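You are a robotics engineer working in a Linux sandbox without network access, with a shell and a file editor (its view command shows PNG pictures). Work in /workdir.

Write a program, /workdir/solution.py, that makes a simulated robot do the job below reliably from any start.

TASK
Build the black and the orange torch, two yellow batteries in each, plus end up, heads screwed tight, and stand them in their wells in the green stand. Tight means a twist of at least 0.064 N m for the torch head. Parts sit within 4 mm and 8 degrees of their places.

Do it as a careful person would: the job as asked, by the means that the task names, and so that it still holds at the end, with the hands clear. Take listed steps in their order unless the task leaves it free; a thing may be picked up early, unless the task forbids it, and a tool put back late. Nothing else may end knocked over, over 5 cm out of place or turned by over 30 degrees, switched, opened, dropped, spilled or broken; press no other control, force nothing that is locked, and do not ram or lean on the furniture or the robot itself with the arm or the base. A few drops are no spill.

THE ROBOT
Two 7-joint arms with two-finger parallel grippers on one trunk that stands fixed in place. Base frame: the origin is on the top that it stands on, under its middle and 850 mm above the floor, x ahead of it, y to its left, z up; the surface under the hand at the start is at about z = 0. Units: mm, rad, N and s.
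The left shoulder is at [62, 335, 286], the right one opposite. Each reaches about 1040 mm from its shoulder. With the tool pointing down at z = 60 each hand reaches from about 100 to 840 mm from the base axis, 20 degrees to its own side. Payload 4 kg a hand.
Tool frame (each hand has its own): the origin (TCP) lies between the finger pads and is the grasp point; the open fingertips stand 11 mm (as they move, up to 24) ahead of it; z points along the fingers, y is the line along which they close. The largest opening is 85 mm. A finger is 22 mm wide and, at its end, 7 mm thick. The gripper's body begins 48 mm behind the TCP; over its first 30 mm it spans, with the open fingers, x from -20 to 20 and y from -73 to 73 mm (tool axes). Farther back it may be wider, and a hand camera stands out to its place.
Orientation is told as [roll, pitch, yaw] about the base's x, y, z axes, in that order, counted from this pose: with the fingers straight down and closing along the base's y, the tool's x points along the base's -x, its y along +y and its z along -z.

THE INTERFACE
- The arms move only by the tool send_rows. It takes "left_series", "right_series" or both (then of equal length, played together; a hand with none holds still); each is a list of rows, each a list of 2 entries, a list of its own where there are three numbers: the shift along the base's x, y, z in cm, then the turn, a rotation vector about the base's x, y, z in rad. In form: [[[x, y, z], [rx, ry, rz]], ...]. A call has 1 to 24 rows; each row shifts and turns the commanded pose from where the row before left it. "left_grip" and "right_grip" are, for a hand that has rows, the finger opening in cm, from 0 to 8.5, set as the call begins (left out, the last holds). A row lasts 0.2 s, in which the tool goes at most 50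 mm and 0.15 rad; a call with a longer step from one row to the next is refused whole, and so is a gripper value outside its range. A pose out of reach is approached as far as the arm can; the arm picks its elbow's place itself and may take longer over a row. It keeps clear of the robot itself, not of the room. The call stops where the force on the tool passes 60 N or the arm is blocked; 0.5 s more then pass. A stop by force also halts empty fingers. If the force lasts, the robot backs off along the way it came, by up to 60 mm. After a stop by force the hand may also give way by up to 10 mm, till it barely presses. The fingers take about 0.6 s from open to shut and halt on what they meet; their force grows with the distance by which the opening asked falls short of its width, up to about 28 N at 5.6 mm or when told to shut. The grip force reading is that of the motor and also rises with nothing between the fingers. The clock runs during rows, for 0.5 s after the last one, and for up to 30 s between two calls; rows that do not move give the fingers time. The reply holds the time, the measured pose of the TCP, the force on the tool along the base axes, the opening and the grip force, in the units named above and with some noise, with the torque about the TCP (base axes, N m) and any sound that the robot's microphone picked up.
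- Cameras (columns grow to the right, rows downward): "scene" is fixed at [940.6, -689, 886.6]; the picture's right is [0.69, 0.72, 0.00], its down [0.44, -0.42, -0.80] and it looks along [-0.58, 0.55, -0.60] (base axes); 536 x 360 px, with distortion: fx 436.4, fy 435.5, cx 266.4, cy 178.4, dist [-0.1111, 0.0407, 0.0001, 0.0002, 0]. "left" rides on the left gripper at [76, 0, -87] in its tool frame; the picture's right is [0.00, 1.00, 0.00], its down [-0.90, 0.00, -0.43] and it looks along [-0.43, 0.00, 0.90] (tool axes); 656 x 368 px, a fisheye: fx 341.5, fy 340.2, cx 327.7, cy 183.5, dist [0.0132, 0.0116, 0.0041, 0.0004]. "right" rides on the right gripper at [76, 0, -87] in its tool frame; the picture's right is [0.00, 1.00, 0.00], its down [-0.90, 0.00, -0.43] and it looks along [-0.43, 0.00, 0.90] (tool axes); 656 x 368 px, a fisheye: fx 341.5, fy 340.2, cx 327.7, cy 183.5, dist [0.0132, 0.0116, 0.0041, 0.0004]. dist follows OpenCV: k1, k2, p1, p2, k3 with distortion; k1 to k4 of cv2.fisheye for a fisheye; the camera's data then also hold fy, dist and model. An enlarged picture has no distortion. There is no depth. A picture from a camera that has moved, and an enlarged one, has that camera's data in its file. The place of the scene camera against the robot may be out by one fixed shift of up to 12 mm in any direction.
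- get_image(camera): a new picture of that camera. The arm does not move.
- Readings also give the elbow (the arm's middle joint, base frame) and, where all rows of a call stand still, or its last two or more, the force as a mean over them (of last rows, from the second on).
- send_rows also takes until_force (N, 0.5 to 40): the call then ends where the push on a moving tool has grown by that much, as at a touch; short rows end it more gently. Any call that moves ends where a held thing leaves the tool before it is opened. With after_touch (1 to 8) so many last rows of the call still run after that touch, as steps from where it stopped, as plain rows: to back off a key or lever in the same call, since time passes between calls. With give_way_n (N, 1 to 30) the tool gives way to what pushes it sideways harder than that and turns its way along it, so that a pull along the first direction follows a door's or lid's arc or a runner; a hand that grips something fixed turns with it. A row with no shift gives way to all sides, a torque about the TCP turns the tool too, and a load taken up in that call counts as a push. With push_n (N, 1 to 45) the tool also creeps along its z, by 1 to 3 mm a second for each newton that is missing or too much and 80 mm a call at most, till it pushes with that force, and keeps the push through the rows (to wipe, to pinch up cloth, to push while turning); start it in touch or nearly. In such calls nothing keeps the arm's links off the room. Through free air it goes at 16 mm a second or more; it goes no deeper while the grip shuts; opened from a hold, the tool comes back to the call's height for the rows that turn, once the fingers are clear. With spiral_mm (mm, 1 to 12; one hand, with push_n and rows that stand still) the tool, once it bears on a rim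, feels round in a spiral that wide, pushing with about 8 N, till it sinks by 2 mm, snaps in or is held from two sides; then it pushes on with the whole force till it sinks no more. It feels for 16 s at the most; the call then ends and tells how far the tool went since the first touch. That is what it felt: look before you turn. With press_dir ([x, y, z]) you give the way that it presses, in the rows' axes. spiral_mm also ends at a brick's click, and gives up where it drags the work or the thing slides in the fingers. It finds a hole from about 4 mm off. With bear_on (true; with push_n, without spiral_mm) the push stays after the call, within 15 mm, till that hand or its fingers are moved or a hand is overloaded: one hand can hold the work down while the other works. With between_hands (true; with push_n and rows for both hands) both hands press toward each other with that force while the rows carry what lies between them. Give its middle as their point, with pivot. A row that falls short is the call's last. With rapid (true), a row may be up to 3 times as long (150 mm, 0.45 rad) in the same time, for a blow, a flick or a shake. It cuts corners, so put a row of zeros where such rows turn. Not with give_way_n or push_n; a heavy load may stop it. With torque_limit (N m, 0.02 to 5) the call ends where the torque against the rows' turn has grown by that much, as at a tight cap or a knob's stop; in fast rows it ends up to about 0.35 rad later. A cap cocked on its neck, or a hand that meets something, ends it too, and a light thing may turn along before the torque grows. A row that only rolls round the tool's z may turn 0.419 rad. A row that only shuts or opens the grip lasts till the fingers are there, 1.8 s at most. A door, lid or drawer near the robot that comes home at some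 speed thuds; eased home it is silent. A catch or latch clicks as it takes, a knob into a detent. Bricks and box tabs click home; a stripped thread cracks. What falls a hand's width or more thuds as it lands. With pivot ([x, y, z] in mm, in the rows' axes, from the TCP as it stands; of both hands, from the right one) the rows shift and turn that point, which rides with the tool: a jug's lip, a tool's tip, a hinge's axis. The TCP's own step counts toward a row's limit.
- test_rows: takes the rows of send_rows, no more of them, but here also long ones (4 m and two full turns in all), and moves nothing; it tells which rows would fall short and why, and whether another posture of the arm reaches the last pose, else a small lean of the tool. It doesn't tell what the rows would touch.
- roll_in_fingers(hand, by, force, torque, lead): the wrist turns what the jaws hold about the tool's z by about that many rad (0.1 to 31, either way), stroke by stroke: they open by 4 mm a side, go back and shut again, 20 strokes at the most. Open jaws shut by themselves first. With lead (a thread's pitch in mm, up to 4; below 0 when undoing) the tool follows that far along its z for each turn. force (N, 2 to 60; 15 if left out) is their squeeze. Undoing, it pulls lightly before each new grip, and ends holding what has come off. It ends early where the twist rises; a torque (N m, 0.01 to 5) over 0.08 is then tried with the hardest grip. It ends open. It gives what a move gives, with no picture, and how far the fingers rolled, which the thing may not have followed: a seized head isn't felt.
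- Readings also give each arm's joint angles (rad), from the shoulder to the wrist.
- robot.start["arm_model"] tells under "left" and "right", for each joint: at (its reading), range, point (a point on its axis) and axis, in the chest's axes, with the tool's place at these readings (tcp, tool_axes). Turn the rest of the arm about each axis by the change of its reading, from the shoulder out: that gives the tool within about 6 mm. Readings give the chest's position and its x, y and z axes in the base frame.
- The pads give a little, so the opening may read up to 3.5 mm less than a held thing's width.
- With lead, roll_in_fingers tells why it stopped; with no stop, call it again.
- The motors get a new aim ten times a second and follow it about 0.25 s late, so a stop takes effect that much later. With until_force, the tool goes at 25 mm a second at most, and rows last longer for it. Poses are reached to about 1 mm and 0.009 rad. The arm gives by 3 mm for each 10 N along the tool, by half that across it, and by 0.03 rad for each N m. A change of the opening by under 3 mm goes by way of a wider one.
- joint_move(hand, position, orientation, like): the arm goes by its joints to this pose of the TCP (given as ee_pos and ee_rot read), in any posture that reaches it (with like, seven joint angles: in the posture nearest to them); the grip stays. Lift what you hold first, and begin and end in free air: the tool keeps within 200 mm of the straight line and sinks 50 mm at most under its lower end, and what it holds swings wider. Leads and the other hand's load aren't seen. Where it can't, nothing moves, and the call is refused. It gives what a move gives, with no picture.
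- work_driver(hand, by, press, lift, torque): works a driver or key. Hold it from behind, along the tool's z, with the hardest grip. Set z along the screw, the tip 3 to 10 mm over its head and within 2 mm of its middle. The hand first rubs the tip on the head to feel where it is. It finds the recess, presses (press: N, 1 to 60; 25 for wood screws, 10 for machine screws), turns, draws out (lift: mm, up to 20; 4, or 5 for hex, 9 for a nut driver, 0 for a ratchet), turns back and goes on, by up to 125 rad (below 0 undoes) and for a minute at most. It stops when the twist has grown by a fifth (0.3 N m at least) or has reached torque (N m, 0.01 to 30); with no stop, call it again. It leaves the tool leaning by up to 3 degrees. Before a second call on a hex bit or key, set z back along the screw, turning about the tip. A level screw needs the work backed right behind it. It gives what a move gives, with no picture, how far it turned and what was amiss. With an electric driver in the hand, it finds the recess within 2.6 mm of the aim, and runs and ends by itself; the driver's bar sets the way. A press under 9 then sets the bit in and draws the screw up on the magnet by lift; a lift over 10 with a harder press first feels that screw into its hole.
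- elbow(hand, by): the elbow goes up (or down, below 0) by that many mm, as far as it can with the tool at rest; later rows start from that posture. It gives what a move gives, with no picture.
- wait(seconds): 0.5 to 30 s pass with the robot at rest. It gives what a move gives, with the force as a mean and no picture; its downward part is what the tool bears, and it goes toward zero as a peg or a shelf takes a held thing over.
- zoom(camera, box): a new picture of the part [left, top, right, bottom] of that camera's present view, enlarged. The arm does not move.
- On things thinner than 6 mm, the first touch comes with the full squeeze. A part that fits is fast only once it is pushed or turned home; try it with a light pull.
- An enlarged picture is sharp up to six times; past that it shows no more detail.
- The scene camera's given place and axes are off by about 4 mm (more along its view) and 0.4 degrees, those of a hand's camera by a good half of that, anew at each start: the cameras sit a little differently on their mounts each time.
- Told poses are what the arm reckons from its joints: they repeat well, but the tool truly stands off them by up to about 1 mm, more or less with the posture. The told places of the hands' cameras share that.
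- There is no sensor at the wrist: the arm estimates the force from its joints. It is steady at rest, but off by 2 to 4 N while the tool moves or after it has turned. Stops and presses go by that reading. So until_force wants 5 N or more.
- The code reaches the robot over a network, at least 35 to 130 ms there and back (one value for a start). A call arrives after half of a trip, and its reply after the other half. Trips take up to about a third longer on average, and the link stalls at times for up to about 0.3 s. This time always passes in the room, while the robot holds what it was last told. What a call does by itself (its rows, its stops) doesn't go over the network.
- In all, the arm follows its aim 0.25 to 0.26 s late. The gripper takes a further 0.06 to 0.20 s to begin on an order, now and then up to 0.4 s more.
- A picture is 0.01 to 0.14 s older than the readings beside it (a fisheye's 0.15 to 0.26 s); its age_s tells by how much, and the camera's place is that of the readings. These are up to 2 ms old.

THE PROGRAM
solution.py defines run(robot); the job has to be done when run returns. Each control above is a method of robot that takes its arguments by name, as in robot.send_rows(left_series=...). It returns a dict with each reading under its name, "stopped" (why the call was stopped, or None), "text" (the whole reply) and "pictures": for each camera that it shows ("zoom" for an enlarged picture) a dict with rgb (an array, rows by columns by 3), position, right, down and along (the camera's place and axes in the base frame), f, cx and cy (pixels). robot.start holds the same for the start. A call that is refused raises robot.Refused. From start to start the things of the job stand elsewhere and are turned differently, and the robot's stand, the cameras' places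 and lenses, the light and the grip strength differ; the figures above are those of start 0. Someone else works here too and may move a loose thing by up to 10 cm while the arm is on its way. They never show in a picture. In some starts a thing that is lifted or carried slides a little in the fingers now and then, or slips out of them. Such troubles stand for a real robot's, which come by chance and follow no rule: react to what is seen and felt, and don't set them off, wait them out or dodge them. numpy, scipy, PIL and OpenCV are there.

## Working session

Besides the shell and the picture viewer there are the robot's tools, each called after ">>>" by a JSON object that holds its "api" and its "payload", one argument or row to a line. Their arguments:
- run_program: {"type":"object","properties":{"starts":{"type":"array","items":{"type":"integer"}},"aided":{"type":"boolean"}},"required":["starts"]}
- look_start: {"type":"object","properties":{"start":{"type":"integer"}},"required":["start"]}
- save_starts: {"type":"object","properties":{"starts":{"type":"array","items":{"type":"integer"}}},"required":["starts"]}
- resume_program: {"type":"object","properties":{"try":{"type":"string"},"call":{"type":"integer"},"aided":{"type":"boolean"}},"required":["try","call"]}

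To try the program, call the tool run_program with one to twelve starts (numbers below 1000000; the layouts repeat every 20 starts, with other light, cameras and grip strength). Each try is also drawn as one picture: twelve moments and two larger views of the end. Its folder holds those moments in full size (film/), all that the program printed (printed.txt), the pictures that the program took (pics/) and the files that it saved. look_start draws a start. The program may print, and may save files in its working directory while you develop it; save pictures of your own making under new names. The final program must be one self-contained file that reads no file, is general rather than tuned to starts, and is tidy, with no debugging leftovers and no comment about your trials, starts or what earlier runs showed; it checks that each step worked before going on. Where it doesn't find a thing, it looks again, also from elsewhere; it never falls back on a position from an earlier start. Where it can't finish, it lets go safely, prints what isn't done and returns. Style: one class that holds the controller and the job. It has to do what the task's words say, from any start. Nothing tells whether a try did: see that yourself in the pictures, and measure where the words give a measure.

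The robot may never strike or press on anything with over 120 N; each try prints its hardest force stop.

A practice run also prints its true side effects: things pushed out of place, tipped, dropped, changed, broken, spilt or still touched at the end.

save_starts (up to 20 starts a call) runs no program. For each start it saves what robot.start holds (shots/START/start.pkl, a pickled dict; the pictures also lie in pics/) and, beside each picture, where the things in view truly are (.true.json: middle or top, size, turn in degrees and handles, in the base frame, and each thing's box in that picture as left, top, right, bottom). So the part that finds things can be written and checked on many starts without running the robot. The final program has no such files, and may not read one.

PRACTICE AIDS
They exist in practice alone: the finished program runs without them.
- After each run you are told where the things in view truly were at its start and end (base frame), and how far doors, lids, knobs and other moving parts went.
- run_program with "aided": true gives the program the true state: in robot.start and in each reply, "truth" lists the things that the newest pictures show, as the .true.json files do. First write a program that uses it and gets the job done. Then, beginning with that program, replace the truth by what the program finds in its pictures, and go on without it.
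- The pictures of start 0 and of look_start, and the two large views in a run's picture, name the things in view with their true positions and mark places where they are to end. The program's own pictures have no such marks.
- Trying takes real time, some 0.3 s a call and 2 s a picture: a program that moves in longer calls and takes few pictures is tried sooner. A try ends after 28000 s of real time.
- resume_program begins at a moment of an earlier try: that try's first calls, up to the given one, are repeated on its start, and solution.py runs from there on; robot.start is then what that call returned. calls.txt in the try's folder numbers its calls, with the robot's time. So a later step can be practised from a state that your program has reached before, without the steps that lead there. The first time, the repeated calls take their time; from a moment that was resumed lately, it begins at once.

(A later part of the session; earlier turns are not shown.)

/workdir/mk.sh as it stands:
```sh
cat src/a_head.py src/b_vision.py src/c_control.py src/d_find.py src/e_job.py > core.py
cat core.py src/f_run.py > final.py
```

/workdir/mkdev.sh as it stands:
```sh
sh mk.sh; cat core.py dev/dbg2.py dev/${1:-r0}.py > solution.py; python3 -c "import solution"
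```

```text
truly, at the end (base frame, mm): torch barrel middle [445.0, -283.0, 67.0], turned 164.0 degrees; long life battery middle [444.0, -283.0, 97.0], turned 26.0 degrees; long life battery middle [445.0, -367.0, 97.0], turned -64.0 degrees; torch barrel middle [445.0, -367.0, 67.0], turned -148.0 degrees; long life battery middle [445.0, -368.0, 47.0], turned -71.0 degrees; long life battery middle [444.0, -283.0, 47.0], turned 39.0 degrees; torch head middle [445.0, -283.0, 133.0], turned 64.0 degrees; torch head middle [445.0, -367.0, 133.0], turned -93.0 degrees; tester contact slider middle [280.0, -577.0, 40.0], slid to 30.0 (shut 0.0, open 30.0); battery test button middle [242.0, -570.0, 26.0], slid to -0.0 (shut 0.0, open 3.0); battery tester middle [267.0, -535.0, 24.0], turned -90.0 degrees; acrylic post middle [145.0, 514.0, 39.0], turned -90.0 degrees; blackened torch bulb middle [415.0, -550.0, 19.0], turned -90.0 degrees; torch head middle [550.0, -538.0, 135.0], turned -87.0 degrees; acrylic post middle [145.0, 466.0, 39.0], turned -90.0 degrees; torch bulb middle [415.0, -510.0, 19.0], turned -90.0 degrees
truly, parts that move: black torch switch slides from 0 (shut) to 7 (open) mm: -0 at the start, -0 to -0 on the way, 0 at the end; sprung fixture plate slides from 0 (shut) to 4 (open) mm: -0 at the start, -0 to -0 on the way, -0 at the end; limit switch roller lever turns from 0 (shut) to 9 (open) degrees: -0 at the start, -0 to -0 on the way, -0 at the end; orange torch switch slides from 0 (shut) to 7 (open) mm: 0 at the start, 0 to 0.1 on the way, -0 at the end; blue torch switch slides from 0 (shut) to 7 (open) mm: 0 at the start, 0 to 0 on the way, 0 at the end; red torch switch slides from 0 (shut) to 7 (open) mm: 0 at the start, 0 to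 0 on the way, 0 at the end; tester contact slider slides from 0 (shut) to 30 (open) mm: 30 at the start, 30 to 30 on the way, 30 at the end; battery test button slides from 0 (shut) to 3 (open) mm: -0 at the start, -0 to -0 on the way, -0 at the end
the orange torch slipped from the right hand
Both torches are built and stand in their wells.

start 108: the program ran to its end; ended at 659 s after 378 calls; force stops 0; side effects: none; picture: runs/024_start108/film.png
truly, at the start (base frame, mm): torch barrel middle [338.0, 270.0, 162.0], turned -81.0 degrees; long life battery middle [474.0, 6.0, 25.0], turned -96.0 degrees; long life battery middle [207.0, 262.0, 25.0], turned 89.0 degrees; torch barrel middle [74.0, -69.0, 61.0], turned 121.0 degrees; long life battery middle [186.0, 198.0, 25.0], turned -39.0 degrees; long life battery middle [150.0, 45.0, 25.0], turned -2.0 degrees; torch head middle [323.0, 177.0, 51.0], turned -90.0 degrees; torch head middle [153.0, -151.0, 15.0], turned -87.0 degrees; optical fibre middle [350.0, 48.0, 60.0]; black torch switch middle [320.0, 265.0, 181.0], slid to -0.0 (shut 0.0, open 7.0); limit switch roller lever middle [293.0, 115.0, 26.0], turned to -0.0 degrees (shut 0.0, open 9.0); optical fibre middle [372.0, 274.0, 97.0]; sprung fixture plate middle [324.0, 245.0, 57.0], slid to -0.0 (shut 0.0, open 4.0); optical fibre middle [309.0, 309.0, 106.0]; banana plug middle [448.0, 159.0, 6.0], turned -62.0 degrees; torch bulb middle [565.0, -43.0, 40.0], turned 160.0 degrees
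truly, at the end (base frame, mm): torch barrel middle [395.0, -183.0, 67.0], turned -103.0 degrees; long life battery middle [395.0, -269.0, 47.0], turned -136.0 degrees; long life battery middle [396.0, -184.0, 47.0], turned -173.0 degrees; torch barrel middle [395.0, -268.0, 67.0], turned -136.0 degrees; long life battery middle [396.0, -184.0, 97.0], turned -36.0 degrees; long life battery middle [395.0, -269.0, 97.0], turned -29.0 degrees; torch head middle [396.0, -183.0, 133.0], turned -161.0 degrees; torch head middle [395.0, -268.0, 133.0], turned -84.0 degrees; tester contact slider middle [230.0, -477.0, 40.0], slid to 30.0 (shut 0.0, open 30.0); battery test button middle [192.0, -470.0, 26.0], slid to -0.0 (shut 0.0, open 3.0); torch head middle [500.0, -438.0, 135.0], turned -87.0 degrees; blackened torch bulb middle [365.0, -450.0, 19.0], turned -90.0 degrees; acrylic post middle [95.0, 566.0, 39.0], turned -90.0 degrees; acrylic post middle [95.0, 614.0, 39.0], turned -90.0 degrees; battery tester middle [217.0, -435.0, 24.0], turned -90.0 degrees; optical fibre middle [309.0, 309.0, 106.0]
truly, parts that move: black torch switch slides from 0 (shut) to 7 (open) mm: -0 at the start, -0 to -0 on the way, -0 at the end; limit switch roller lever turns from 0 (shut) to 9 (open) degrees: -0 at the start, -0 to -0 on the way, -0 at the end; sprung fixture plate slides from 0 (shut) to 4 (open) mm: -0 at the start, -0 to 0.1 on the way, -0 at the end; orange torch switch slides from 0 (shut) to 7 (open) mm: 0 at the start, 0 to 0 on the way, -0 at the end; blue torch switch slides from 0 (shut) to 7 (open) mm: 0 at the start, 0 to 0 on the way, 0 at the end; red torch switch slides from 0 (shut) to 7 (open) mm: 0 at the start, 0 to 0 on the way, 0 at the end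; tester contact slider slides from 0 (shut) to 30 (open) mm: 30 at the start, 30 to 30 on the way, 30 at the end; battery test button slides from 0 (shut) to 3 (open) mm: -0 at the start, -0 to -0 on the way, -0 at the end
the yellow battery slipped from the right hand
the right hand met something beside the yellow battery
Both torches are built and stand in their wells.

start 109: the program ran to its end; ended at 557 s after 329 calls; force stops 0; side effects: none; picture: runs/024_start109/film.png
truly, at the start (base frame, mm): torch barrel middle [338.0, 370.0, 162.0], turned -81.0 degrees; long life battery middle [67.0, 159.0, 25.0], turned -150.0 degrees; long life battery middle [267.0, -40.0, 25.0], turned -173.0 degrees; torch barrel middle [-40.0, 97.0, 61.0], turned 127.0 degrees; long life battery middle [265.0, 47.0, 25.0], turned 135.0 degrees; long life battery middle [213.0, 207.0, 25.0], turned 134.0 degrees; torch head middle [323.0, 277.0, 51.0], turned -90.0 degrees; torch head middle [146.0, -41.0, 15.0], turned -52.0 degrees; black torch switch middle [320.0, 365.0, 181.0], slid to -0.0 (shut 0.0, open 7.0); black torch tail spring middle [335.0, 376.0, 116.0], slid to -0.0 (shut 0.0, open 4.0); optical fibre middle [372.0, 374.0, 97.0]; optical fibre middle [309.0, 409.0, 106.0]; torch head middle [500.0, -208.0, 135.0], turned -82.0 degrees; sprung fixture plate middle [324.0, 345.0, 57.0], slid to -0.0 (shut 0.0, open 4.0); optical fibre middle [350.0, 148.0, 60.0]; torch head middle [500.0, -273.0, 135.0], turned -102.0 degrees
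truly, at the end (base frame, mm): torch barrel middle [395.0, -83.0, 67.0], turned -179.0 degrees; long life battery middle [395.0, -168.0, 47.0], turned -109.0 degrees; long life battery middle [396.0, -168.0, 97.0], turned -170.0 degrees; torch barrel middle [396.0, -167.0, 67.0], turned -134.0 degrees; long life battery middle [395.0, -84.0, 97.0], turned 74.0 degrees; long life battery middle [395.0, -84.0, 47.0], turned 58.0 degrees; torch head middle [396.0, -84.0, 133.0], turned 158.0 degrees; torch head middle [396.0, -167.0, 133.0], turned -28.0 degrees; optical fibre middle [309.0, 409.0, 106.0]; tester contact slider middle [230.0, -377.0, 40.0], slid to 30.0 (shut 0.0, open 30.0); acrylic post middle [95.0, 666.0, 39.0], turned -90.0 degrees; sprung fixture plate middle [324.0, 345.0, 57.0], slid to -0.0 (shut 0.0, open 4.0); acrylic post middle [95.0, 714.0, 39.0], turned -90.0 degrees; battery test button middle [192.0, -370.0, 26.0], slid to -0.0 (shut 0.0, open 3.0); torch head middle [500.0, -338.0, 135.0], turned -87.0 degrees; post holder middle [95.0, 690.0, 10.0], turned -90.0 degrees
truly, parts that move: black torch switch slides from 0 (shut) to 7 (open) mm: -0 at the start, -0 to -0 on the way, -0 at the end; black torch tail spring slides from 0 (shut) to 4 (open) mm: -0 at the start, -0 to -0 on the way, -0 at the end; sprung fixture plate slides from 0 (shut) to 4 (open) mm: -0 at the start, -0 to 0.6 on the way, -0 at the end; limit switch roller lever turns from 0 (shut) to 9 (open) degrees: -0 at the start, -0 to 0.8 on the way, -0 at the end; blue torch switch slides from 0 (shut) to 7 (open) mm: 0 at the start, 0 to 0 on the way, 0 at the end; red torch switch slides from 0 (shut) to 7 (open) mm: 0 at the start, 0 to 0 on the way, 0 at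 the end; green torch switch slides from 0 (shut) to 7 (open) mm: 0 at the start, 0 to 0 on the way, 0 at the end; tester contact slider slides from 0 (shut) to 30 (open) mm: 30 at the start, 30 to 30 on the way, 30 at the end
Both torches are built and stand in their wells.

start 110: the program ran to its end; ended at 294 s after 210 calls; force stops 0; side effects: none; picture: runs/024_start110/film.png
truly, at the start (base frame, mm): torch barrel middle [388.0, 320.0, 162.0], turned -81.0 degrees; long life battery middle [45.0, 73.0, 25.0], turned 19.0 degrees; long life battery middle [90.0, -32.0, 25.0], turned 17.0 degrees; torch barrel middle [202.0, 95.0, 61.0], turned 53.0 degrees; long life battery middle [103.0, -84.0, 25.0], turned -177.0 degrees; long life battery middle [363.0, -27.0, 25.0], turned -121.0 degrees; torch head middle [373.0, 227.0, 51.0], turned -90.0 degrees; torch head middle [276.0, -99.0, 15.0], turned -50.0 degrees; black torch switch middle [370.0, 315.0, 181.0], slid to -0.0 (shut 0.0, open 7.0); torch head middle [550.0, -258.0, 135.0], turned -82.0 degrees; torch head middle [550.0, -323.0, 135.0], turned -102.0 degrees; torch middle [549.0, -258.0, 69.0], turned -82.0 degrees; red torch switch middle [531.0, -319.0, 87.0], slid to 0.0 (shut 0.0, open 7.0); optical fibre middle [359.0, 359.0, 106.0]; alkaline battery middle [347.0, -196.0, 29.0], turned -40.0 degrees; optical fibre middle [422.0, 324.0, 97.0]
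truly, at the end (base frame, mm): torch barrel middle [388.0, 320.0, 162.0], turned -81.0 degrees; long life battery middle [137.0, 172.0, 13.0], turned 16.0 degrees; long life battery middle [90.0, -32.0, 25.0], turned 17.0 degrees; torch barrel middle [202.0, 95.0, 61.0], turned 53.0 degrees; long life battery middle [103.0, -84.0, 25.0], turned -177.0 degrees; long life battery middle [388.0, 321.0, 145.0], turned -81.0 degrees; torch head middle [373.0, 227.0, 51.0], turned -90.0 degrees; torch head middle [276.0, -99.0, 15.0], turned -50.0 degrees; acrylic post middle [145.0, 616.0, 39.0], turned -90.0 degrees; tester contact slider middle [280.0, -427.0, 40.0], slid to 30.0 (shut 0.0, open 30.0); optical fibre middle [359.0, 359.0, 106.0]; black torch switch middle [371.0, 315.0, 181.0], slid to 0.0 (shut 0.0, open 7.0); acrylic post middle [145.0, 664.0, 39.0], turned -90.0 degrees; battery test button middle [242.0, -420.0, 26.0], slid to -0.0 (shut 0.0, open 3.0); post holder middle [145.0, 640.0, 10.0], turned -90.0 degrees; battery tester middle [267.0, -385.0, 24.0], turned -90.0 degrees
truly, parts that move: black torch switch slides from 0 (shut) to 7 (open) mm: -0 at the start, -0 to -0 on the way, 0 at the end; red torch switch slides from 0 (shut) to 7 (open) mm: 0 at the start, 0 to 0 on the way, 0 at the end; sprung fixture plate slides from 0 (shut) to 4 (open) mm: -0 at the start, -0 to -0 on the way, -0 at the end; orange torch switch slides from 0 (shut) to 7 (open) mm: 0 at the start, 0 to 0 on the way, 0 at the end; blue torch switch slides from 0 (shut) to 7 (open) mm: 0 at the start, 0 to 0 on the way, 0 at the end; tester contact slider slides from 0 (shut) to 30 (open) mm: 30 at the start, 30 to 30 on the way, 30 at the end; green torch switch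 slides from 0 (shut) to 7 (open) mm: 0 at the start, 0 to 0 on the way, 0 at the end; battery test button slides from 0 (shut) to 3 (open) mm: -0 at the start, -0 to -0 on the way, -0 at the end
the yellow battery slipped from the right hand
the right arm was stopped: stopped in row 1 (right hand): the held thing left the tool; the commanded pose is now the measured one
the yellow battery is not where it was
the yellow battery is not where it was
Stopped: not to be found: yellow battery. Not done: load the black barrel; screw on the black head; stand the black torch in its well; put the orange barrel in the tube; load the orange barrel; screw on the orange head; stand the orange torch in its well.

start 111: the program ran to its end; ended at 543 s after 333 calls; force stops 0; side effects: none; picture: runs/024_start111/film.png
truly, at the start (base frame, mm): torch barrel middle [338.0, 270.0, 162.0], turned -81.0 degrees; long life battery middle [326.0, -116.0, 25.0], turned 35.0 degrees; long life battery middle [83.0, -102.0, 25.0], turned -178.0 degrees; torch barrel middle [205.0, 28.0, 61.0], turned 143.0 degrees; long life battery middle [210.0, 198.0, 25.0], turned -113.0 degrees; long life battery middle [208.0, 114.0, 25.0], turned 5.0 degrees; torch head middle [323.0, 177.0, 51.0], turned -90.0 degrees; torch head middle [214.0, -84.0, 15.0], turned -60.0 degrees; inspection lamp switch middle [475.0, -98.0, 441.0], turned to -18.0 degrees (shut -18.0, open 18.0); black torch switch middle [320.0, 265.0, 181.0], slid to -0.0 (shut 0.0, open 7.0); optical fibre middle [372.0, 274.0, 97.0]; optical fibre middle [309.0, 309.0, 106.0]; sprung fixture plate middle [324.0, 245.0, 57.0], slid to -0.0 (shut 0.0, open 4.0); optical fibre middle [350.0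, 48.0, 60.0]; orange torch switch middle [216.0, 43.0, 79.0], slid to 0.0 (shut 0.0, open 7.0); torch head middle [500.0, -308.0, 135.0], turned -82.0 degrees
truly, at the end (base frame, mm): torch barrel middle [394.0, -183.0, 67.0], turned -135.0 degrees; torch barrel middle [394.0, -267.0, 67.0], turned -135.0 degrees; long life battery middle [395.0, -184.0, 47.0], turned 166.0 degrees; long life battery middle [394.0, -185.0, 97.0], turned -22.0 degrees; torch head middle [395.0, -184.0, 133.0], turned -174.0 degrees; torch head middle [394.0, -267.0, 133.0], turned -65.0 degrees; tester contact slider middle [230.0, -477.0, 40.0], slid to 30.0 (shut 0.0, open 30.0); battery test button middle [192.0, -470.0, 26.0], slid to -0.0 (shut 0.0, open 3.0); torch head middle [500.0, -438.0, 135.0], turned -87.0 degrees; blackened torch bulb middle [365.0, -450.0, 19.0], turned -90.0 degrees; acrylic post middle [95.0, 566.0, 39.0], turned -90.0 degrees; acrylic post middle [95.0, 614.0, 39.0], turned -90.0 degrees; green torch switch middle [481.0, -439.0, 87.0], slid to 0.0 (shut 0.0, open 7.0); battery tester middle [217.0, -435.0, 24.0], turned -90.0 degrees; optical fibre middle [309.0, 309.0, 106.0]; torch bulb middle [365.0, -410.0, 19.0], turned -90.0 degrees
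truly, parts that move: inspection lamp switch turns from -18 (shut) to 18 (open) degrees: -18 at the start, -18 to -18 on the way, -18 at the end; black torch switch slides from 0 (shut) to 7 (open) mm: -0 at the start, -0 to -0 on the way, 0 at the end; sprung fixture plate slides from 0 (shut) to 4 (open) mm: -0 at the start, -0 to 0.6 on the way, -0 at the end; orange torch switch slides from 0 (shut) to 7 (open) mm: 0 at the start, 0 to 0 on the way, -0 at the end; limit switch roller lever turns from 0 (shut) to 9 (open) degrees: -0 at the start, -0 to 0.8 on the way, -0 at the end; blue torch switch slides from 0 (shut) to 7 (open) mm: 0 at the start, 0 to 0 on the way, 0 at the end; red torch switch slides from 0 (shut) to 7 (open) mm: 0 at the start, 0 to 0 on the way, 0 at the end; tester contact slider slides from 0 (shut) to 30 (open) mm: 30 at the start, 30 to 30 on the way, 30 at the end
the left hand missed the yellow battery
the yellow battery is not where it was
Both torches are built and stand in their wells.

start 112: the program ran to its end; ended at 768 s after 474 calls; force stops 0; side effects: none; picture: runs/024_start112/film.png
truly, at the start (base frame, mm): torch barrel middle [388.0, 220.0, 162.0], turned -81.0 degrees; long life battery middle [538.0, 162.0, 25.0], turned 114.0 degrees; long life battery middle [121.0, -7.0, 25.0], turned 149.0 degrees; torch barrel middle [47.0, -109.0, 61.0], turned 66.0 degrees; long life battery middle [139.0, -204.0, 25.0], turned -114.0 degrees; long life battery middle [176.0, -69.0, 25.0], turned 141.0 degrees; torch head middle [373.0, 127.0, 51.0], turned -90.0 degrees; torch head middle [242.0, -157.0, 15.0], turned -32.0 degrees; black torch switch middle [370.0, 215.0, 181.0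], slid to -0.0 (shut 0.0, open 7.0); optical fibre middle [422.0, 224.0, 97.0]; optical fibre middle [359.0, 259.0, 106.0]; optical fibre middle [399.0, -2.0, 60.0]; sprung fixture plate middle [374.0, 195.0, 57.0], slid to -0.0 (shut 0.0, open 4.0); torch head middle [550.0, -358.0, 135.0], turned -82.0 degrees; limit switch roller lever middle [343.0, 65.0, 26.0], turned to -0.0 degrees (shut 0.0, open 9.0); banana plug middle [498.0, 109.0, 6.0], turned -62.0 degrees
truly, at the end (base frame, mm): torch barrel middle [445.0, -233.0, 67.0], turned -45.0 degrees; torch barrel middle [446.0, -317.0, 67.0], turned 180.0 degrees; long life battery middle [445.0, -317.0, 97.0], turned -155.0 degrees; long life battery middle [445.0, -318.0, 47.0], turned 93.0 degrees; torch head middle [446.0, -232.0, 133.0], turned 51.0 degrees; torch head middle [446.0, -317.0, 133.0], turned -88.0 degrees; tester contact slider middle [280.0, -527.0, 40.0], slid to 30.0 (shut 0.0, open 30.0); battery test button middle [242.0, -520.0, 26.0], slid to -0.0 (shut 0.0, open 3.0); acrylic post middle [145.0, 564.0, 39.0], turned -90.0 degrees; battery tester middle [267.0, -485.0, 24.0], turned -90.0 degrees; acrylic post middle [145.0, 516.0, 39.0], turned -90.0 degrees; blackened torch bulb middle [415.0, -500.0, 19.0], turned -90.0 degrees; post holder middle [145.0, 540.0, 10.0], turned -90.0 degrees; torch head middle [550.0, -488.0, 135.0], turned -87.0 degrees; torch bulb middle [415.0, -460.0, 19.0], turned -90.0 degrees; bulb rack middle [415.0, -480.0, 8.0], turned -90.0 degrees
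truly, parts that move: black torch switch slides from 0 (shut) to 7 (open) mm: -0 at the start, -0 to -0 on the way, -0 at the end; sprung fixture plate slides from 0 (shut) to 4 (open) mm: -0 at the start, -0 to 0.2 on the way, -0 at the end; limit switch roller lever turns from 0 (shut) to 9 (open) degrees: -0 at the start, -0 to -0 on the way, -0 at the end; blue torch switch slides from 0 (shut) to 7 (open) mm: 0 at the start, 0 to 0 on the way, 0 at the end; red torch switch slides from 0 (shut) to 7 (open) mm: 0 at the start, 0 to 0 on the way, 0 at the end; tester contact slider slides from 0 (shut) to 30 (open) mm: 30 at the start, 30 to 30 on the way, 30 at the end; battery test button slides from 0 (shut) to 3 (open) mm: -0 at the start, -0 to -0 on the way, -0 at the end; orange torch switch slides from 0 (shut) to 7 (open) mm: 0 at the start, 0 to 0 on the way, -0 at the end
the left hand missed the yellow battery
the yellow battery is not where it was
the yellow battery slipped from the left hand
the yellow battery does not show in the left hand
the yellow battery does not show in the left hand
the yellow battery is not where it was
the orange barrel slipped from the left hand
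the left arm was stopped: stopped in row 1 (left hand): the held thing left the tool; the commanded pose is now the measured one
the orange barrel is not where it was
Both torches are built and stand in their wells.

start 113: the program ran to its end; ended at 564 s after 317 calls; force stops 0; side effects: none; picture: runs/024_start113/film.png
truly, at the start (base frame, mm): torch barrel middle [388.0, 220.0, 162.0], turned -81.0 degrees; long life battery middle [165.0, -154.0, 25.0], turned -144.0 degrees; long life battery middle [112.0, -82.0, 25.0], turned 49.0 degrees; torch barrel middle [339.0, -97.0, 61.0], turned 88.0 degrees; long life battery middle [283.0, 161.0, 25.0], turned 21.0 degrees; long life battery middle [215.0, -183.0, 25.0], turned 16.0 degrees; torch head middle [373.0, 127.0, 51.0], turned -90.0 degrees; torch head middle [288.0, -170.0, 15.0], turned -36.0 degrees; inspection lamp switch middle [525.0, -148.0, 441.0], turned to -18.0 degrees (shut -18.0, open 18.0); black torch switch middle [370.0, 215.0, 181.0], slid to -0.0 (shut 0.0, open 7.0); optical fibre middle [359.0, 259.0, 106.0]; optical fibre middle [422.0, 224.0, 97.0]; torch head middle [550.0, -358.0, 135.0], turned -82.0 degrees; sprung fixture plate middle [374.0, 195.0, 57.0], slid to -0.0 (shut 0.0, open 4.0); torch bulb middle [615.0, -93.0, 40.0], turned 160.0 degrees; blue torch switch middle [531.0, -360.0, 87.0], slid to 0.0 (shut 0.0, open 7.0)
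truly, at the end (base frame, mm): torch barrel middle [445.0, -233.0, 67.0], turned -120.0 degrees; long life battery middle [445.0, -318.0, 47.0], turned 152.0 degrees; long life battery middle [446.0, -234.0, 97.0], turned 69.0 degrees; torch barrel middle [446.0, -317.0, 67.0], turned 180.0 degrees; long life battery middle [445.0, -234.0, 47.0], turned 10.0 degrees; long life battery middle [445.0, -318.0, 97.0], turned -45.0 degrees; torch head middle [445.0, -233.0, 133.0], turned 170.0 degrees; torch head middle [446.0, -318.0, 133.0], turned -88.0 degrees; tester contact slider middle [280.0, -527.0, 40.0], slid to 30.0 (shut 0.0, open 30.0); battery test button middle [242.0, -520.0, 26.0], slid to -0.0 (shut 0.0, open 3.0); acrylic post middle [145.0, 564.0, 39.0], turned -90.0 degrees; battery tester middle [267.0, -485.0, 24.0], turned -90.0 degrees; acrylic post middle [145.0, 516.0, 39.0], turned -90.0 degrees; blackened torch bulb middle [415.0, -500.0, 19.0], turned -90.0 degrees; post holder middle [145.0, 540.0, 10.0], turned -90.0 degrees; torch head middle [550.0, -488.0, 135.0], turned -87.0 degrees
truly, parts that move: inspection lamp switch turns from -18 (shut) to 18 (open) degrees: -18 at the start, -18 to -18 on the way, -18 at the end; black torch switch slides from 0 (shut) to 7 (open) mm: -0 at the start, -0 to -0 on the way, -0 at the end; sprung fixture plate slides from 0 (shut) to 4 (open) mm: -0 at the start, -0 to 0.1 on the way, -0 at the end; blue torch switch slides from 0 (shut) to 7 (open) mm: 0 at the start, 0 to 0 on the way, 0 at the end; orange torch switch slides from 0 (shut) to 7 (open) mm: 0 at the start, 0 to 0 on the way, -0 at the end; limit switch roller lever turns from 0 (shut) to 9 (open) degrees: -0 at the start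, -0 to -0 on the way, -0 at the end; red torch switch slides from 0 (shut) to 7 (open) mm: 0 at the start, 0 to 0 on the way, 0 at the end; tester contact slider slides from 0 (shut) to 30 (open) mm: 30 at the start, 30 to 30 on the way, 30 at the end
Both torches are built and stand in their wells.

start 114: the program ran to its end; ended at 596 s after 357 calls; force stops 0; side effects: none; picture: runs/024_start114/film.png
truly, at the start (base frame, mm): torch barrel middle [338.0, 221.0, 162.0], turned -81.0 degrees; long life battery middle [136.0, -183.0, 25.0], turned 17.0 degrees; long life battery middle [108.0, -66.0, 25.0], turned 117.0 degrees; torch barrel middle [252.0, -156.0, 61.0], turned 48.0 degrees; long life battery middle [217.0, 116.0, 25.0], turned -27.0 degrees; long life battery middle [326.0, -135.0, 25.0], turned 157.0 degrees; torch head middle [323.0, 127.0, 51.0], turned -90.0 degrees; torch head middle [242.0, -53.0, 15.0], turned -82.0 degrees; inspection lamp switch middle [475.0, -148.0, 441.0], turned to -18.0 degrees (shut -18.0, open 18.0); black torch switch middle [320.0, 215.0, 181.0], slid to -0.0 (shut 0.0, open 7.0); black torch tail spring middle [335.0, 226.0, 116.0], slid to -0.0 (shut 0.0, open 4.0); optical fibre middle [372.0, 224.0, 97.0]; optical fibre middle [308.0, 259.0, 106.0]; orange torch switch middle [266.0, -169.0, 79.0], slid to 0.0 (shut 0.0, open 7.0); sprung fixture plate middle [324.0, 195.0, 57.0], slid to -0.0 (shut 0.0, open 4.0); optical fibre middle [350.0, -2.0, 60.0]
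truly, at the end (base frame, mm): torch barrel middle [395.0, -232.0, 67.0], turned -180.0 degrees; long life battery middle [396.0, -317.0, 97.0], turned 84.0 degrees; long life battery middle [395.0, -317.0, 47.0], turned 177.0 degrees; torch barrel middle [395.0, -317.0, 67.0], turned -61.0 degrees; torch head middle [395.0, -317.0, 133.0], turned -32.0 degrees; tester contact slider middle [230.0, -527.0, 40.0], slid to 30.0 (shut 0.0, open 30.0); torch head middle [500.0, -488.0, 135.0], turned -87.0 degrees; battery test button middle [192.0, -520.0, 26.0], slid to -0.0 (shut 0.0, open 3.0); blackened torch bulb middle [365.0, -500.0, 19.0], turned -90.0 degrees; green torch switch middle [481.0, -489.0, 87.0], slid to 0.0 (shut 0.0, open 7.0); battery tester middle [218.0, -485.0, 24.0], turned -90.0 degrees; torch head middle [500.0, -422.0, 135.0], turned -102.0 degrees; torch bulb middle [365.0, -460.0, 19.0], turned -90.0 degrees; bulb rack middle [365.0, -480.0, 8.0], turned -90.0 degrees; acrylic post middle [95.0, 564.0, 39.0], turned -90.0 degrees; acrylic post middle [95.0, 516.0, 39.0], turned -90.0 degrees
truly, parts that move: inspection lamp switch turns from -18 (shut) to 18 (open) degrees: -18 at the start, -18 to -18 on the way, -18 at the end; black torch switch slides from 0 (shut) to 7 (open) mm: -0 at the start, -0 to 0.1 on the way, -0 at the end; black torch tail spring slides from 0 (shut) to 4 (open) mm: -0 at the start, -0 to -0 on the way, -0 at the end; orange torch switch slides from 0 (shut) to 7 (open) mm: 0 at the start, 0 to 0 on the way, 0 at the end; sprung fixture plate slides from 0 (shut) to 4 (open) mm: -0 at the start, -0 to 0.1 on the way, -0 at the end; limit switch roller lever turns from 0 (shut) to 9 (open) degrees: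 -0 at the start, -0 to -0 on the way, -0 at the end; blue torch switch slides from 0 (shut) to 7 (open) mm: 0 at the start, 0 to 0 on the way, 0 at the end; red torch switch slides from 0 (shut) to 7 (open) mm: 0 at the start, 0 to 0 on the way, 0 at the end
the yellow battery slipped from the left hand
Both torches are built and stand in their wells.

start 115: the program ran to its end; ended at 576 s after 330 calls; force stops 0; side effects: none; picture: runs/024_start115/film.png
truly, at the start (base frame, mm): torch barrel middle [388.0, 271.0, 162.0], turned -81.0 degrees; long life battery middle [92.0, 7.0, 25.0], turned 58.0 degrees; long life battery middle [243.0, -14.0, 25.0], turned 162.0 degrees; torch barrel middle [264.0, -159.0, 61.0], turned 175.0 degrees; long life battery middle [168.0, -1.0, 25.0], turned 172.0 degrees; long life battery middle [330.0, -108.0, 25.0], turned 88.0 degrees; torch head middle [373.0, 177.0, 51.0], turned -90.0 degrees; torch head middle [256.0, -81.0, 15.0], turned -80.0 degrees; inspection lamp switch middle [525.0, -98.0, 441.0], turned to -18.0 degrees (shut -18.0, open 18.0); black torch switch middle [370.0, 265.0, 181.0], slid to -0.0 (shut 0.0, open 7.0); orange torch switch middle [265.0, -140.0, 79.0], slid to 0.0 (shut 0.0, open 7.0); optical fibre middle [358.0, 309.0, 106.0]; optical fibre middle [422.0, 274.0, 97.0]; sprung fixture plate middle [374.0, 245.0, 57.0], slid to -0.0 (shut 0.0, open 4.0); torch head middle [550.0, -308.0, 135.0], turned -82.0 degrees; alkaline battery middle [347.0, -246.0, 29.0], turned -40.0 degrees
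truly, at the end (base frame, mm): torch barrel middle [445.0, -184.0, 67.0], turned -166.0 degrees; long life battery middle [444.0, -268.0, 97.0], turned 50.0 degrees; torch barrel middle [444.0, -266.0, 67.0], turned -135.0 degrees; long life battery middle [444.0, -268.0, 47.0], turned 67.0 degrees; torch head middle [445.0, -184.0, 133.0], turned 155.0 degrees; torch head middle [444.0, -267.0, 133.0], turned -91.0 degrees; tester contact slider middle [280.0, -477.0, 40.0], slid to 30.0 (shut 0.0, open 30.0); acrylic post middle [145.0, 566.0, 39.0], turned -90.0 degrees; battery test button middle [242.0, -470.0, 26.0], slid to -0.0 (shut 0.0, open 3.0); acrylic post middle [145.0, 614.0, 39.0], turned -90.0 degrees; battery tester middle [268.0, -435.0, 24.0], turned -90.0 degrees; post holder middle [145.0, 590.0, 10.0], turned -90.0 degrees; blackened torch bulb middle [415.0, -450.0, 19.0], turned -90.0 degrees; optical fibre middle [358.0, 309.0, 106.0]; torch head middle [550.0, -438.0, 135.0], turned -87.0 degrees; torch bulb middle [415.0, -410.0, 19.0], turned -90.0 degrees
truly, parts that move: inspection lamp switch turns from -18 (shut) to 18 (open) degrees: -18 at the start, -18 to -18 on the way, -18 at the end; black torch switch slides from 0 (shut) to 7 (open) mm: -0 at the start, -0 to -0 on the way, -0 at the end; orange torch switch slides from 0 (shut) to 7 (open) mm: 0 at the start, 0 to 0 on the way, -0 at the end; sprung fixture plate slides from 0 (shut) to 4 (open) mm: -0 at the start, -0 to 0.2 on the way, -0 at the end; blue torch switch slides from 0 (shut) to 7 (open) mm: 0 at the start, 0 to 0 on the way, 0 at the end; red torch switch slides from 0 (shut) to 7 (open) mm: 0 at the start, 0 to 0 on the way, 0 at the end; tester contact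 slider slides from 0 (shut) to 30 (open) mm: 30 at the start, 30 to 30 on the way, 30 at the end; battery test button slides from 0 (shut) to 3 (open) mm: -0 at the start, -0 to -0 on the way, -0 at the end
the left hand missed the yellow battery
the yellow battery is not where it was
the yellow battery slipped from the left hand
Both torches are built and stand in their wells.
```

```bash
cd /workdir; ls runs/024_start110 runs/024_start110/film; ls runs/024_start110/pics | wc -l; cat runs/024_start110/calls.txt | sed -n 85,215p | cut -c1-110 | awk 'NR%1==0' | head -5
```

```text
runs/024_start110:
calls.txt
film
film.png
pics
printed.txt
solution.py

runs/024_start110/film:
00_0s.png
01_15s.png
02_40s.png
03_58s.png
04_75s.png
05_98s.png
06_118s.png
07_150s.png
08_177s.png
09_209s.png
10_261s.png
11_294s.png
184
85 107.9 s send_rows
86 108.9 s send_rows
87 110.1 s send_rows
88 111.4 s send_rows
89 111.5 s zoom
```

View /workdir/runs/024_start110/film.png

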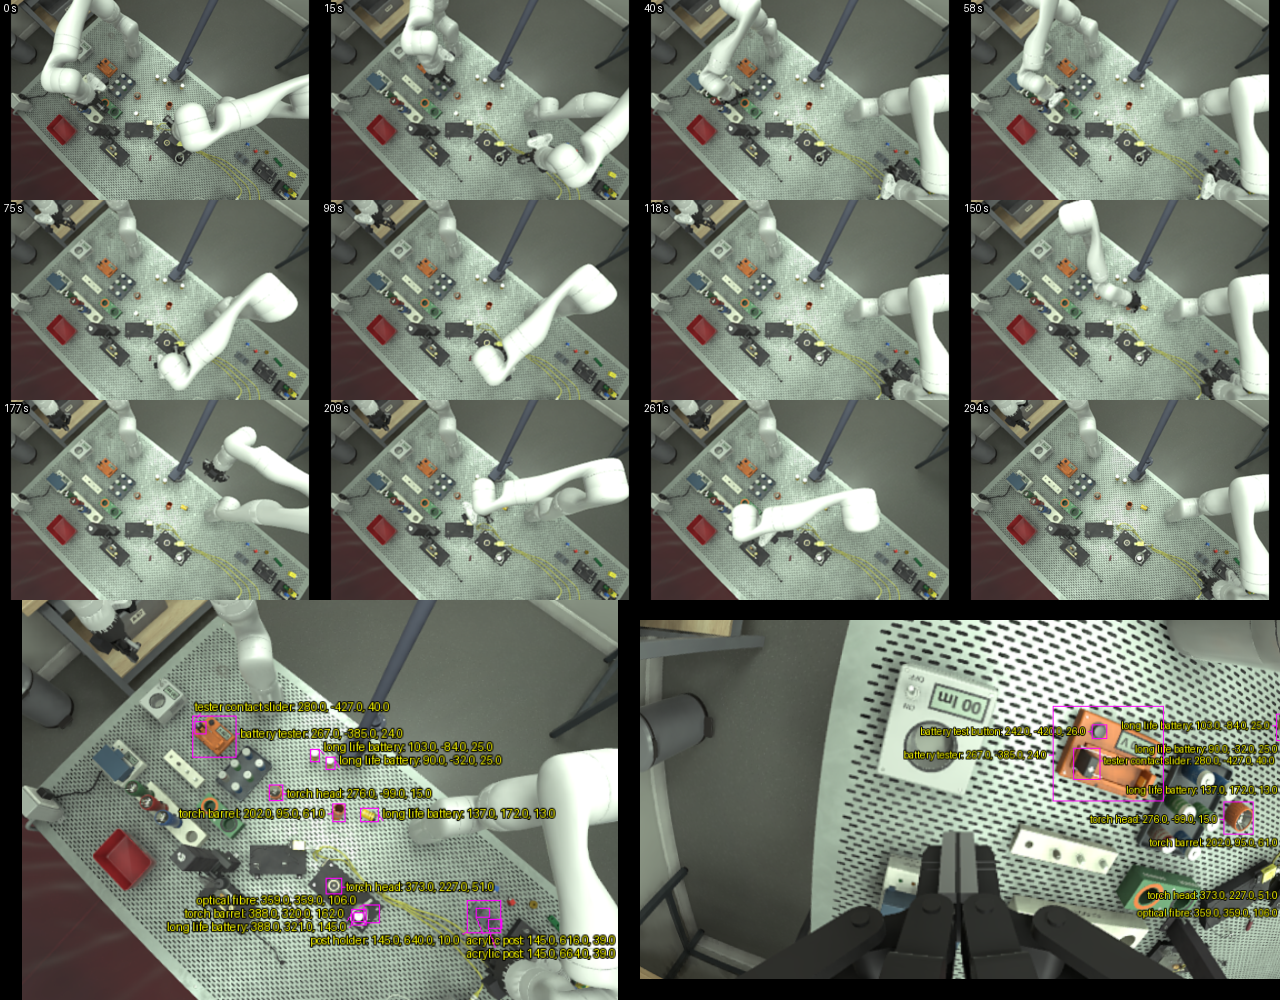

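View /workdir/runs/024_start114/film.png

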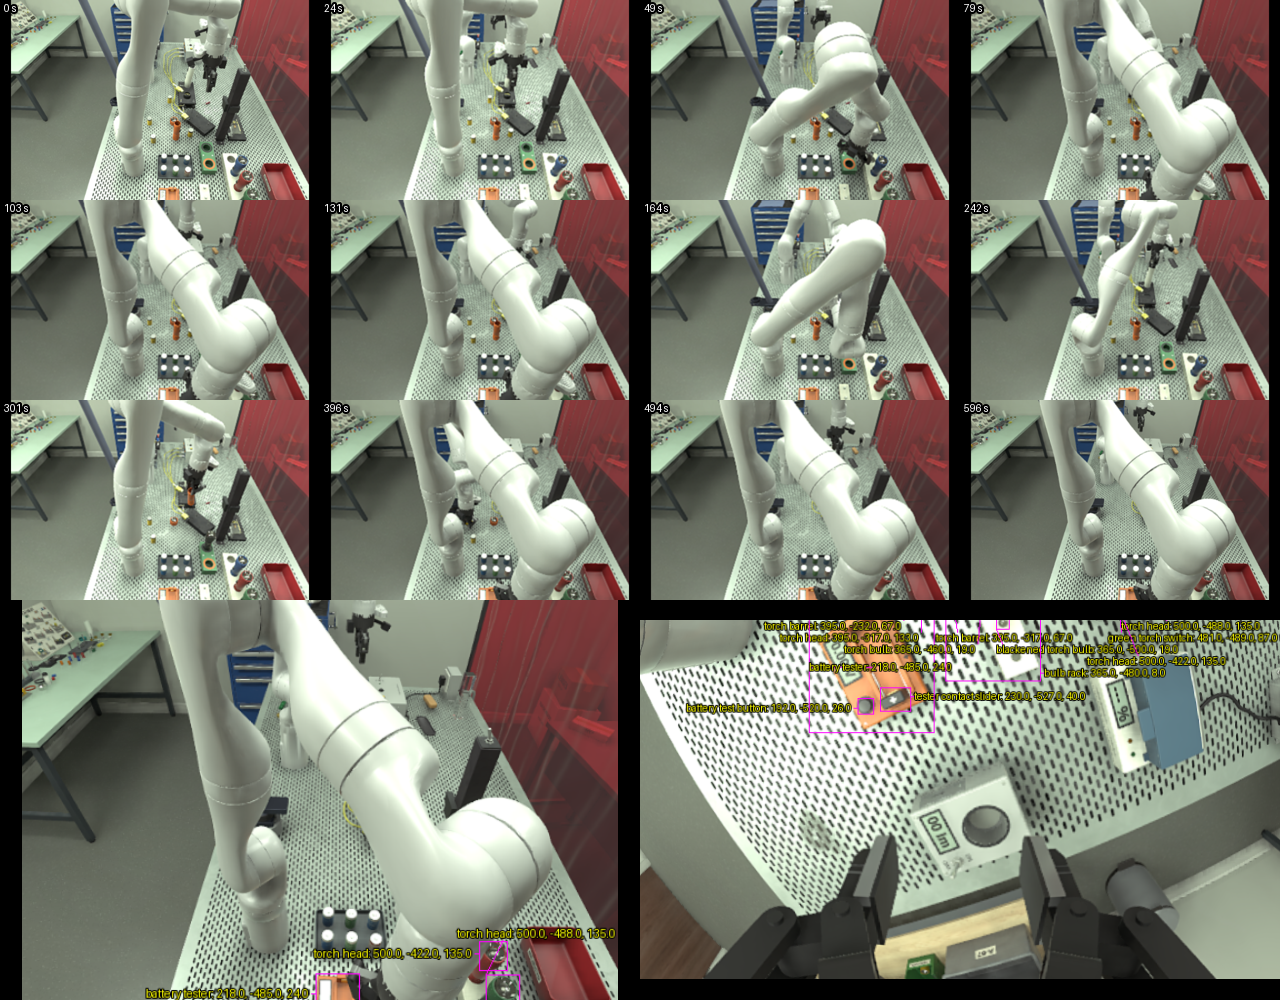

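```bash
cd /workdir && sh mkdev.sh
```

```text
(no output)
```

>>> {"api": "run_program", "payload": {
  "starts": [110,112]
}}

```text
start 110: the program ran to its end; ended at 805 s after 460 calls; force stops 0; side effects: none; picture: runs/025_start110/film.png
truly, at the start (base frame, mm): torch barrel middle [388.0, 320.0, 162.0], turned -81.0 degrees; long life battery middle [45.0, 73.0, 25.0], turned 19.0 degrees; long life battery middle [90.0, -32.0, 25.0], turned 17.0 degrees; torch barrel middle [202.0, 95.0, 61.0], turned 53.0 degrees; long life battery middle [103.0, -84.0, 25.0], turned -177.0 degrees; long life battery middle [363.0, -27.0, 25.0], turned -121.0 degrees; torch head middle [373.0, 227.0, 51.0], turned -90.0 degrees; torch head middle [276.0, -99.0, 15.0], turned -50.0 degrees; black torch switch middle [370.0, 315.0, 181.0], slid to -0.0 (shut 0.0, open 7.0); torch head middle [550.0, -258.0, 135.0], turned -82.0 degrees; torch head middle [550.0, -323.0, 135.0], turned -102.0 degrees; torch middle [549.0, -258.0, 69.0], turned -82.0 degrees; red torch switch middle [531.0, -319.0, 87.0], slid to 0.0 (shut 0.0, open 7.0); optical fibre middle [359.0, 359.0, 106.0]; alkaline battery middle [347.0, -196.0, 29.0], turned -40.0 degrees; optical fibre middle [422.0, 324.0, 97.0]
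truly, at the end (base frame, mm): torch barrel middle [445.0, -133.0, 67.0], turned 166.0 degrees; torch barrel middle [445.0, -217.0, 67.0], turned -120.0 degrees; long life battery middle [445.0, -218.0, 97.0], turned 133.0 degrees; torch head middle [445.0, -134.0, 133.0], turned 155.0 degrees; torch head middle [445.0, -217.0, 133.0], turned -42.0 degrees; acrylic post middle [145.0, 616.0, 39.0], turned -90.0 degrees; tester contact slider middle [280.0, -427.0, 40.0], slid to 30.0 (shut 0.0, open 30.0); optical fibre middle [359.0, 359.0, 106.0]; acrylic post middle [145.0, 664.0, 39.0], turned -90.0 degrees; battery test button middle [242.0, -420.0, 26.0], slid to -0.0 (shut 0.0, open 3.0); post holder middle [145.0, 640.0, 10.0], turned -90.0 degrees; battery tester middle [267.0, -385.0, 24.0], turned -90.0 degrees; optical fibre middle [422.0, 324.0, 97.0]; blackened torch bulb middle [415.0, -400.0, 19.0], turned -90.0 degrees; receiver head middle [58.0, 616.0, 10.0], turned 20.0 degrees; torch head middle [550.0, -388.0, 135.0], turned -87.0 degrees
truly, parts that move: black torch switch slides from 0 (shut) to 7 (open) mm: -0 at the start, -0 to -0 on the way, -0 at the end; red torch switch slides from 0 (shut) to 7 (open) mm: 0 at the start, 0 to 0 on the way, 0 at the end; sprung fixture plate slides from 0 (shut) to 4 (open) mm: -0 at the start, -0 to 0.2 on the way, -0 at the end; orange torch switch slides from 0 (shut) to 7 (open) mm: 0 at the start, 0 to 0 on the way, -0 at the end; blue torch switch slides from 0 (shut) to 7 (open) mm: 0 at the start, 0 to 0 on the way, 0 at the end; tester contact slider slides from 0 (shut) to 30 (open) mm: 30 at the start, 30 to 30 on the way, 30 at the end; green torch switch slides from 0 (shut) to 7 (open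) mm: 0 at the start, 0 to 0 on the way, 0 at the end; battery test button slides from 0 (shut) to 3 (open) mm: -0 at the start, -0 to -0 on the way, -0 at the end
#108 the yellow battery slipped from the right hand
#179 ['the left forearm leant on something, up to 6 N']
#180 ['the left forearm leant on something, up to 13 N']
#181 ['the left forearm leant on something, up to 13 N']
#182 ['the left forearm leant on something, up to 6 N']
#338 the yellow battery slipped from the right hand
#360 the yellow battery is not where it was
#457 Both torches are built and stand in their wells.

start 112: the program ran to its end; ended at 569 s after 346 calls; force stops 0; side effects: none; picture: runs/025_start112/film.png
truly, at the start (base frame, mm): torch barrel middle [388.0, 220.0, 162.0], turned -81.0 degrees; long life battery middle [538.0, 162.0, 25.0], turned 114.0 degrees; long life battery middle [121.0, -7.0, 25.0], turned 149.0 degrees; torch barrel middle [47.0, -109.0, 61.0], turned 66.0 degrees; long life battery middle [139.0, -204.0, 25.0], turned -114.0 degrees; long life battery middle [176.0, -69.0, 25.0], turned 141.0 degrees; torch head middle [373.0, 127.0, 51.0], turned -90.0 degrees; torch head middle [242.0, -157.0, 15.0], turned -32.0 degrees; black torch switch middle [370.0, 215.0, 181.0], slid to -0.0 (shut 0.0, open 7.0); optical fibre middle [422.0, 224.0, 97.0]; optical fibre middle [359.0, 259.0, 106.0]; optical fibre middle [399.0, -2.0, 60.0]; sprung fixture plate middle [374.0, 195.0, 57.0], slid to -0.0 (shut 0.0, open 4.0); torch head middle [550.0, -358.0, 135.0], turned -82.0 degrees; limit switch roller lever middle [343.0, 65.0, 26.0], turned to -0.0 degrees (shut 0.0, open 9.0); banana plug middle [498.0, 109.0, 6.0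], turned -62.0 degrees
truly, at the end (base frame, mm): torch barrel middle [444.0, -233.0, 67.0], turned -120.0 degrees; long life battery middle [445.0, -234.0, 47.0], turned -19.0 degrees; torch barrel middle [445.0, -316.0, 67.0], turned -150.0 degrees; long life battery middle [445.0, -317.0, 47.0], turned 11.0 degrees; torch head middle [444.0, -233.0, 133.0], turned 79.0 degrees; torch head middle [446.0, -316.0, 133.0], turned -57.0 degrees; tester contact slider middle [280.0, -527.0, 40.0], slid to 30.0 (shut 0.0, open 30.0); battery test button middle [242.0, -520.0, 26.0], slid to -0.0 (shut 0.0, open 3.0); acrylic post middle [145.0, 564.0, 39.0], turned -90.0 degrees; battery tester middle [267.0, -485.0, 24.0], turned -90.0 degrees; acrylic post middle [145.0, 516.0, 39.0], turned -90.0 degrees; blackened torch bulb middle [415.0, -500.0, 19.0], turned -90.0 degrees; torch head middle [550.0, -488.0, 135.0], turned -87.0 degrees; post holder middle [145.0, 540.0, 10.0], turned -90.0 degrees; torch bulb middle [415.0, -460.0, 19.0], turned -90.0 degrees; bulb rack middle [415.0, -480.0, 8.0], turned -90.0 degrees
truly, parts that move: black torch switch slides from 0 (shut) to 7 (open) mm: -0 at the start, -0 to -0 on the way, -0 at the end; sprung fixture plate slides from 0 (shut) to 4 (open) mm: -0 at the start, -0 to 0.4 on the way, -0 at the end; limit switch roller lever turns from 0 (shut) to 9 (open) degrees: -0 at the start, -0 to 0.5 on the way, -0 at the end; blue torch switch slides from 0 (shut) to 7 (open) mm: 0 at the start, 0 to 0 on the way, 0 at the end; red torch switch slides from 0 (shut) to 7 (open) mm: 0 at the start, 0 to 0 on the way, 0 at the end; tester contact slider slides from 0 (shut) to 30 (open) mm: 30 at the start, 30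 to 30 on the way, 30 at the end; battery test button slides from 0 (shut) to 3 (open) mm: -0 at the start, -0 to -0 on the way, -0 at the end; orange torch switch slides from 0 (shut) to 7 (open) mm: 0 at the start, 0 to 0 on the way, -0 at the end
#72 the yellow battery slipped from the left hand
#73 the left arm was stopped: stopped in row 1 (left hand): the held thing left the tool; the commanded pose is now the measured one
#76 the yellow battery is not where it was
#342 Both torches are built and stand in their wells.
```

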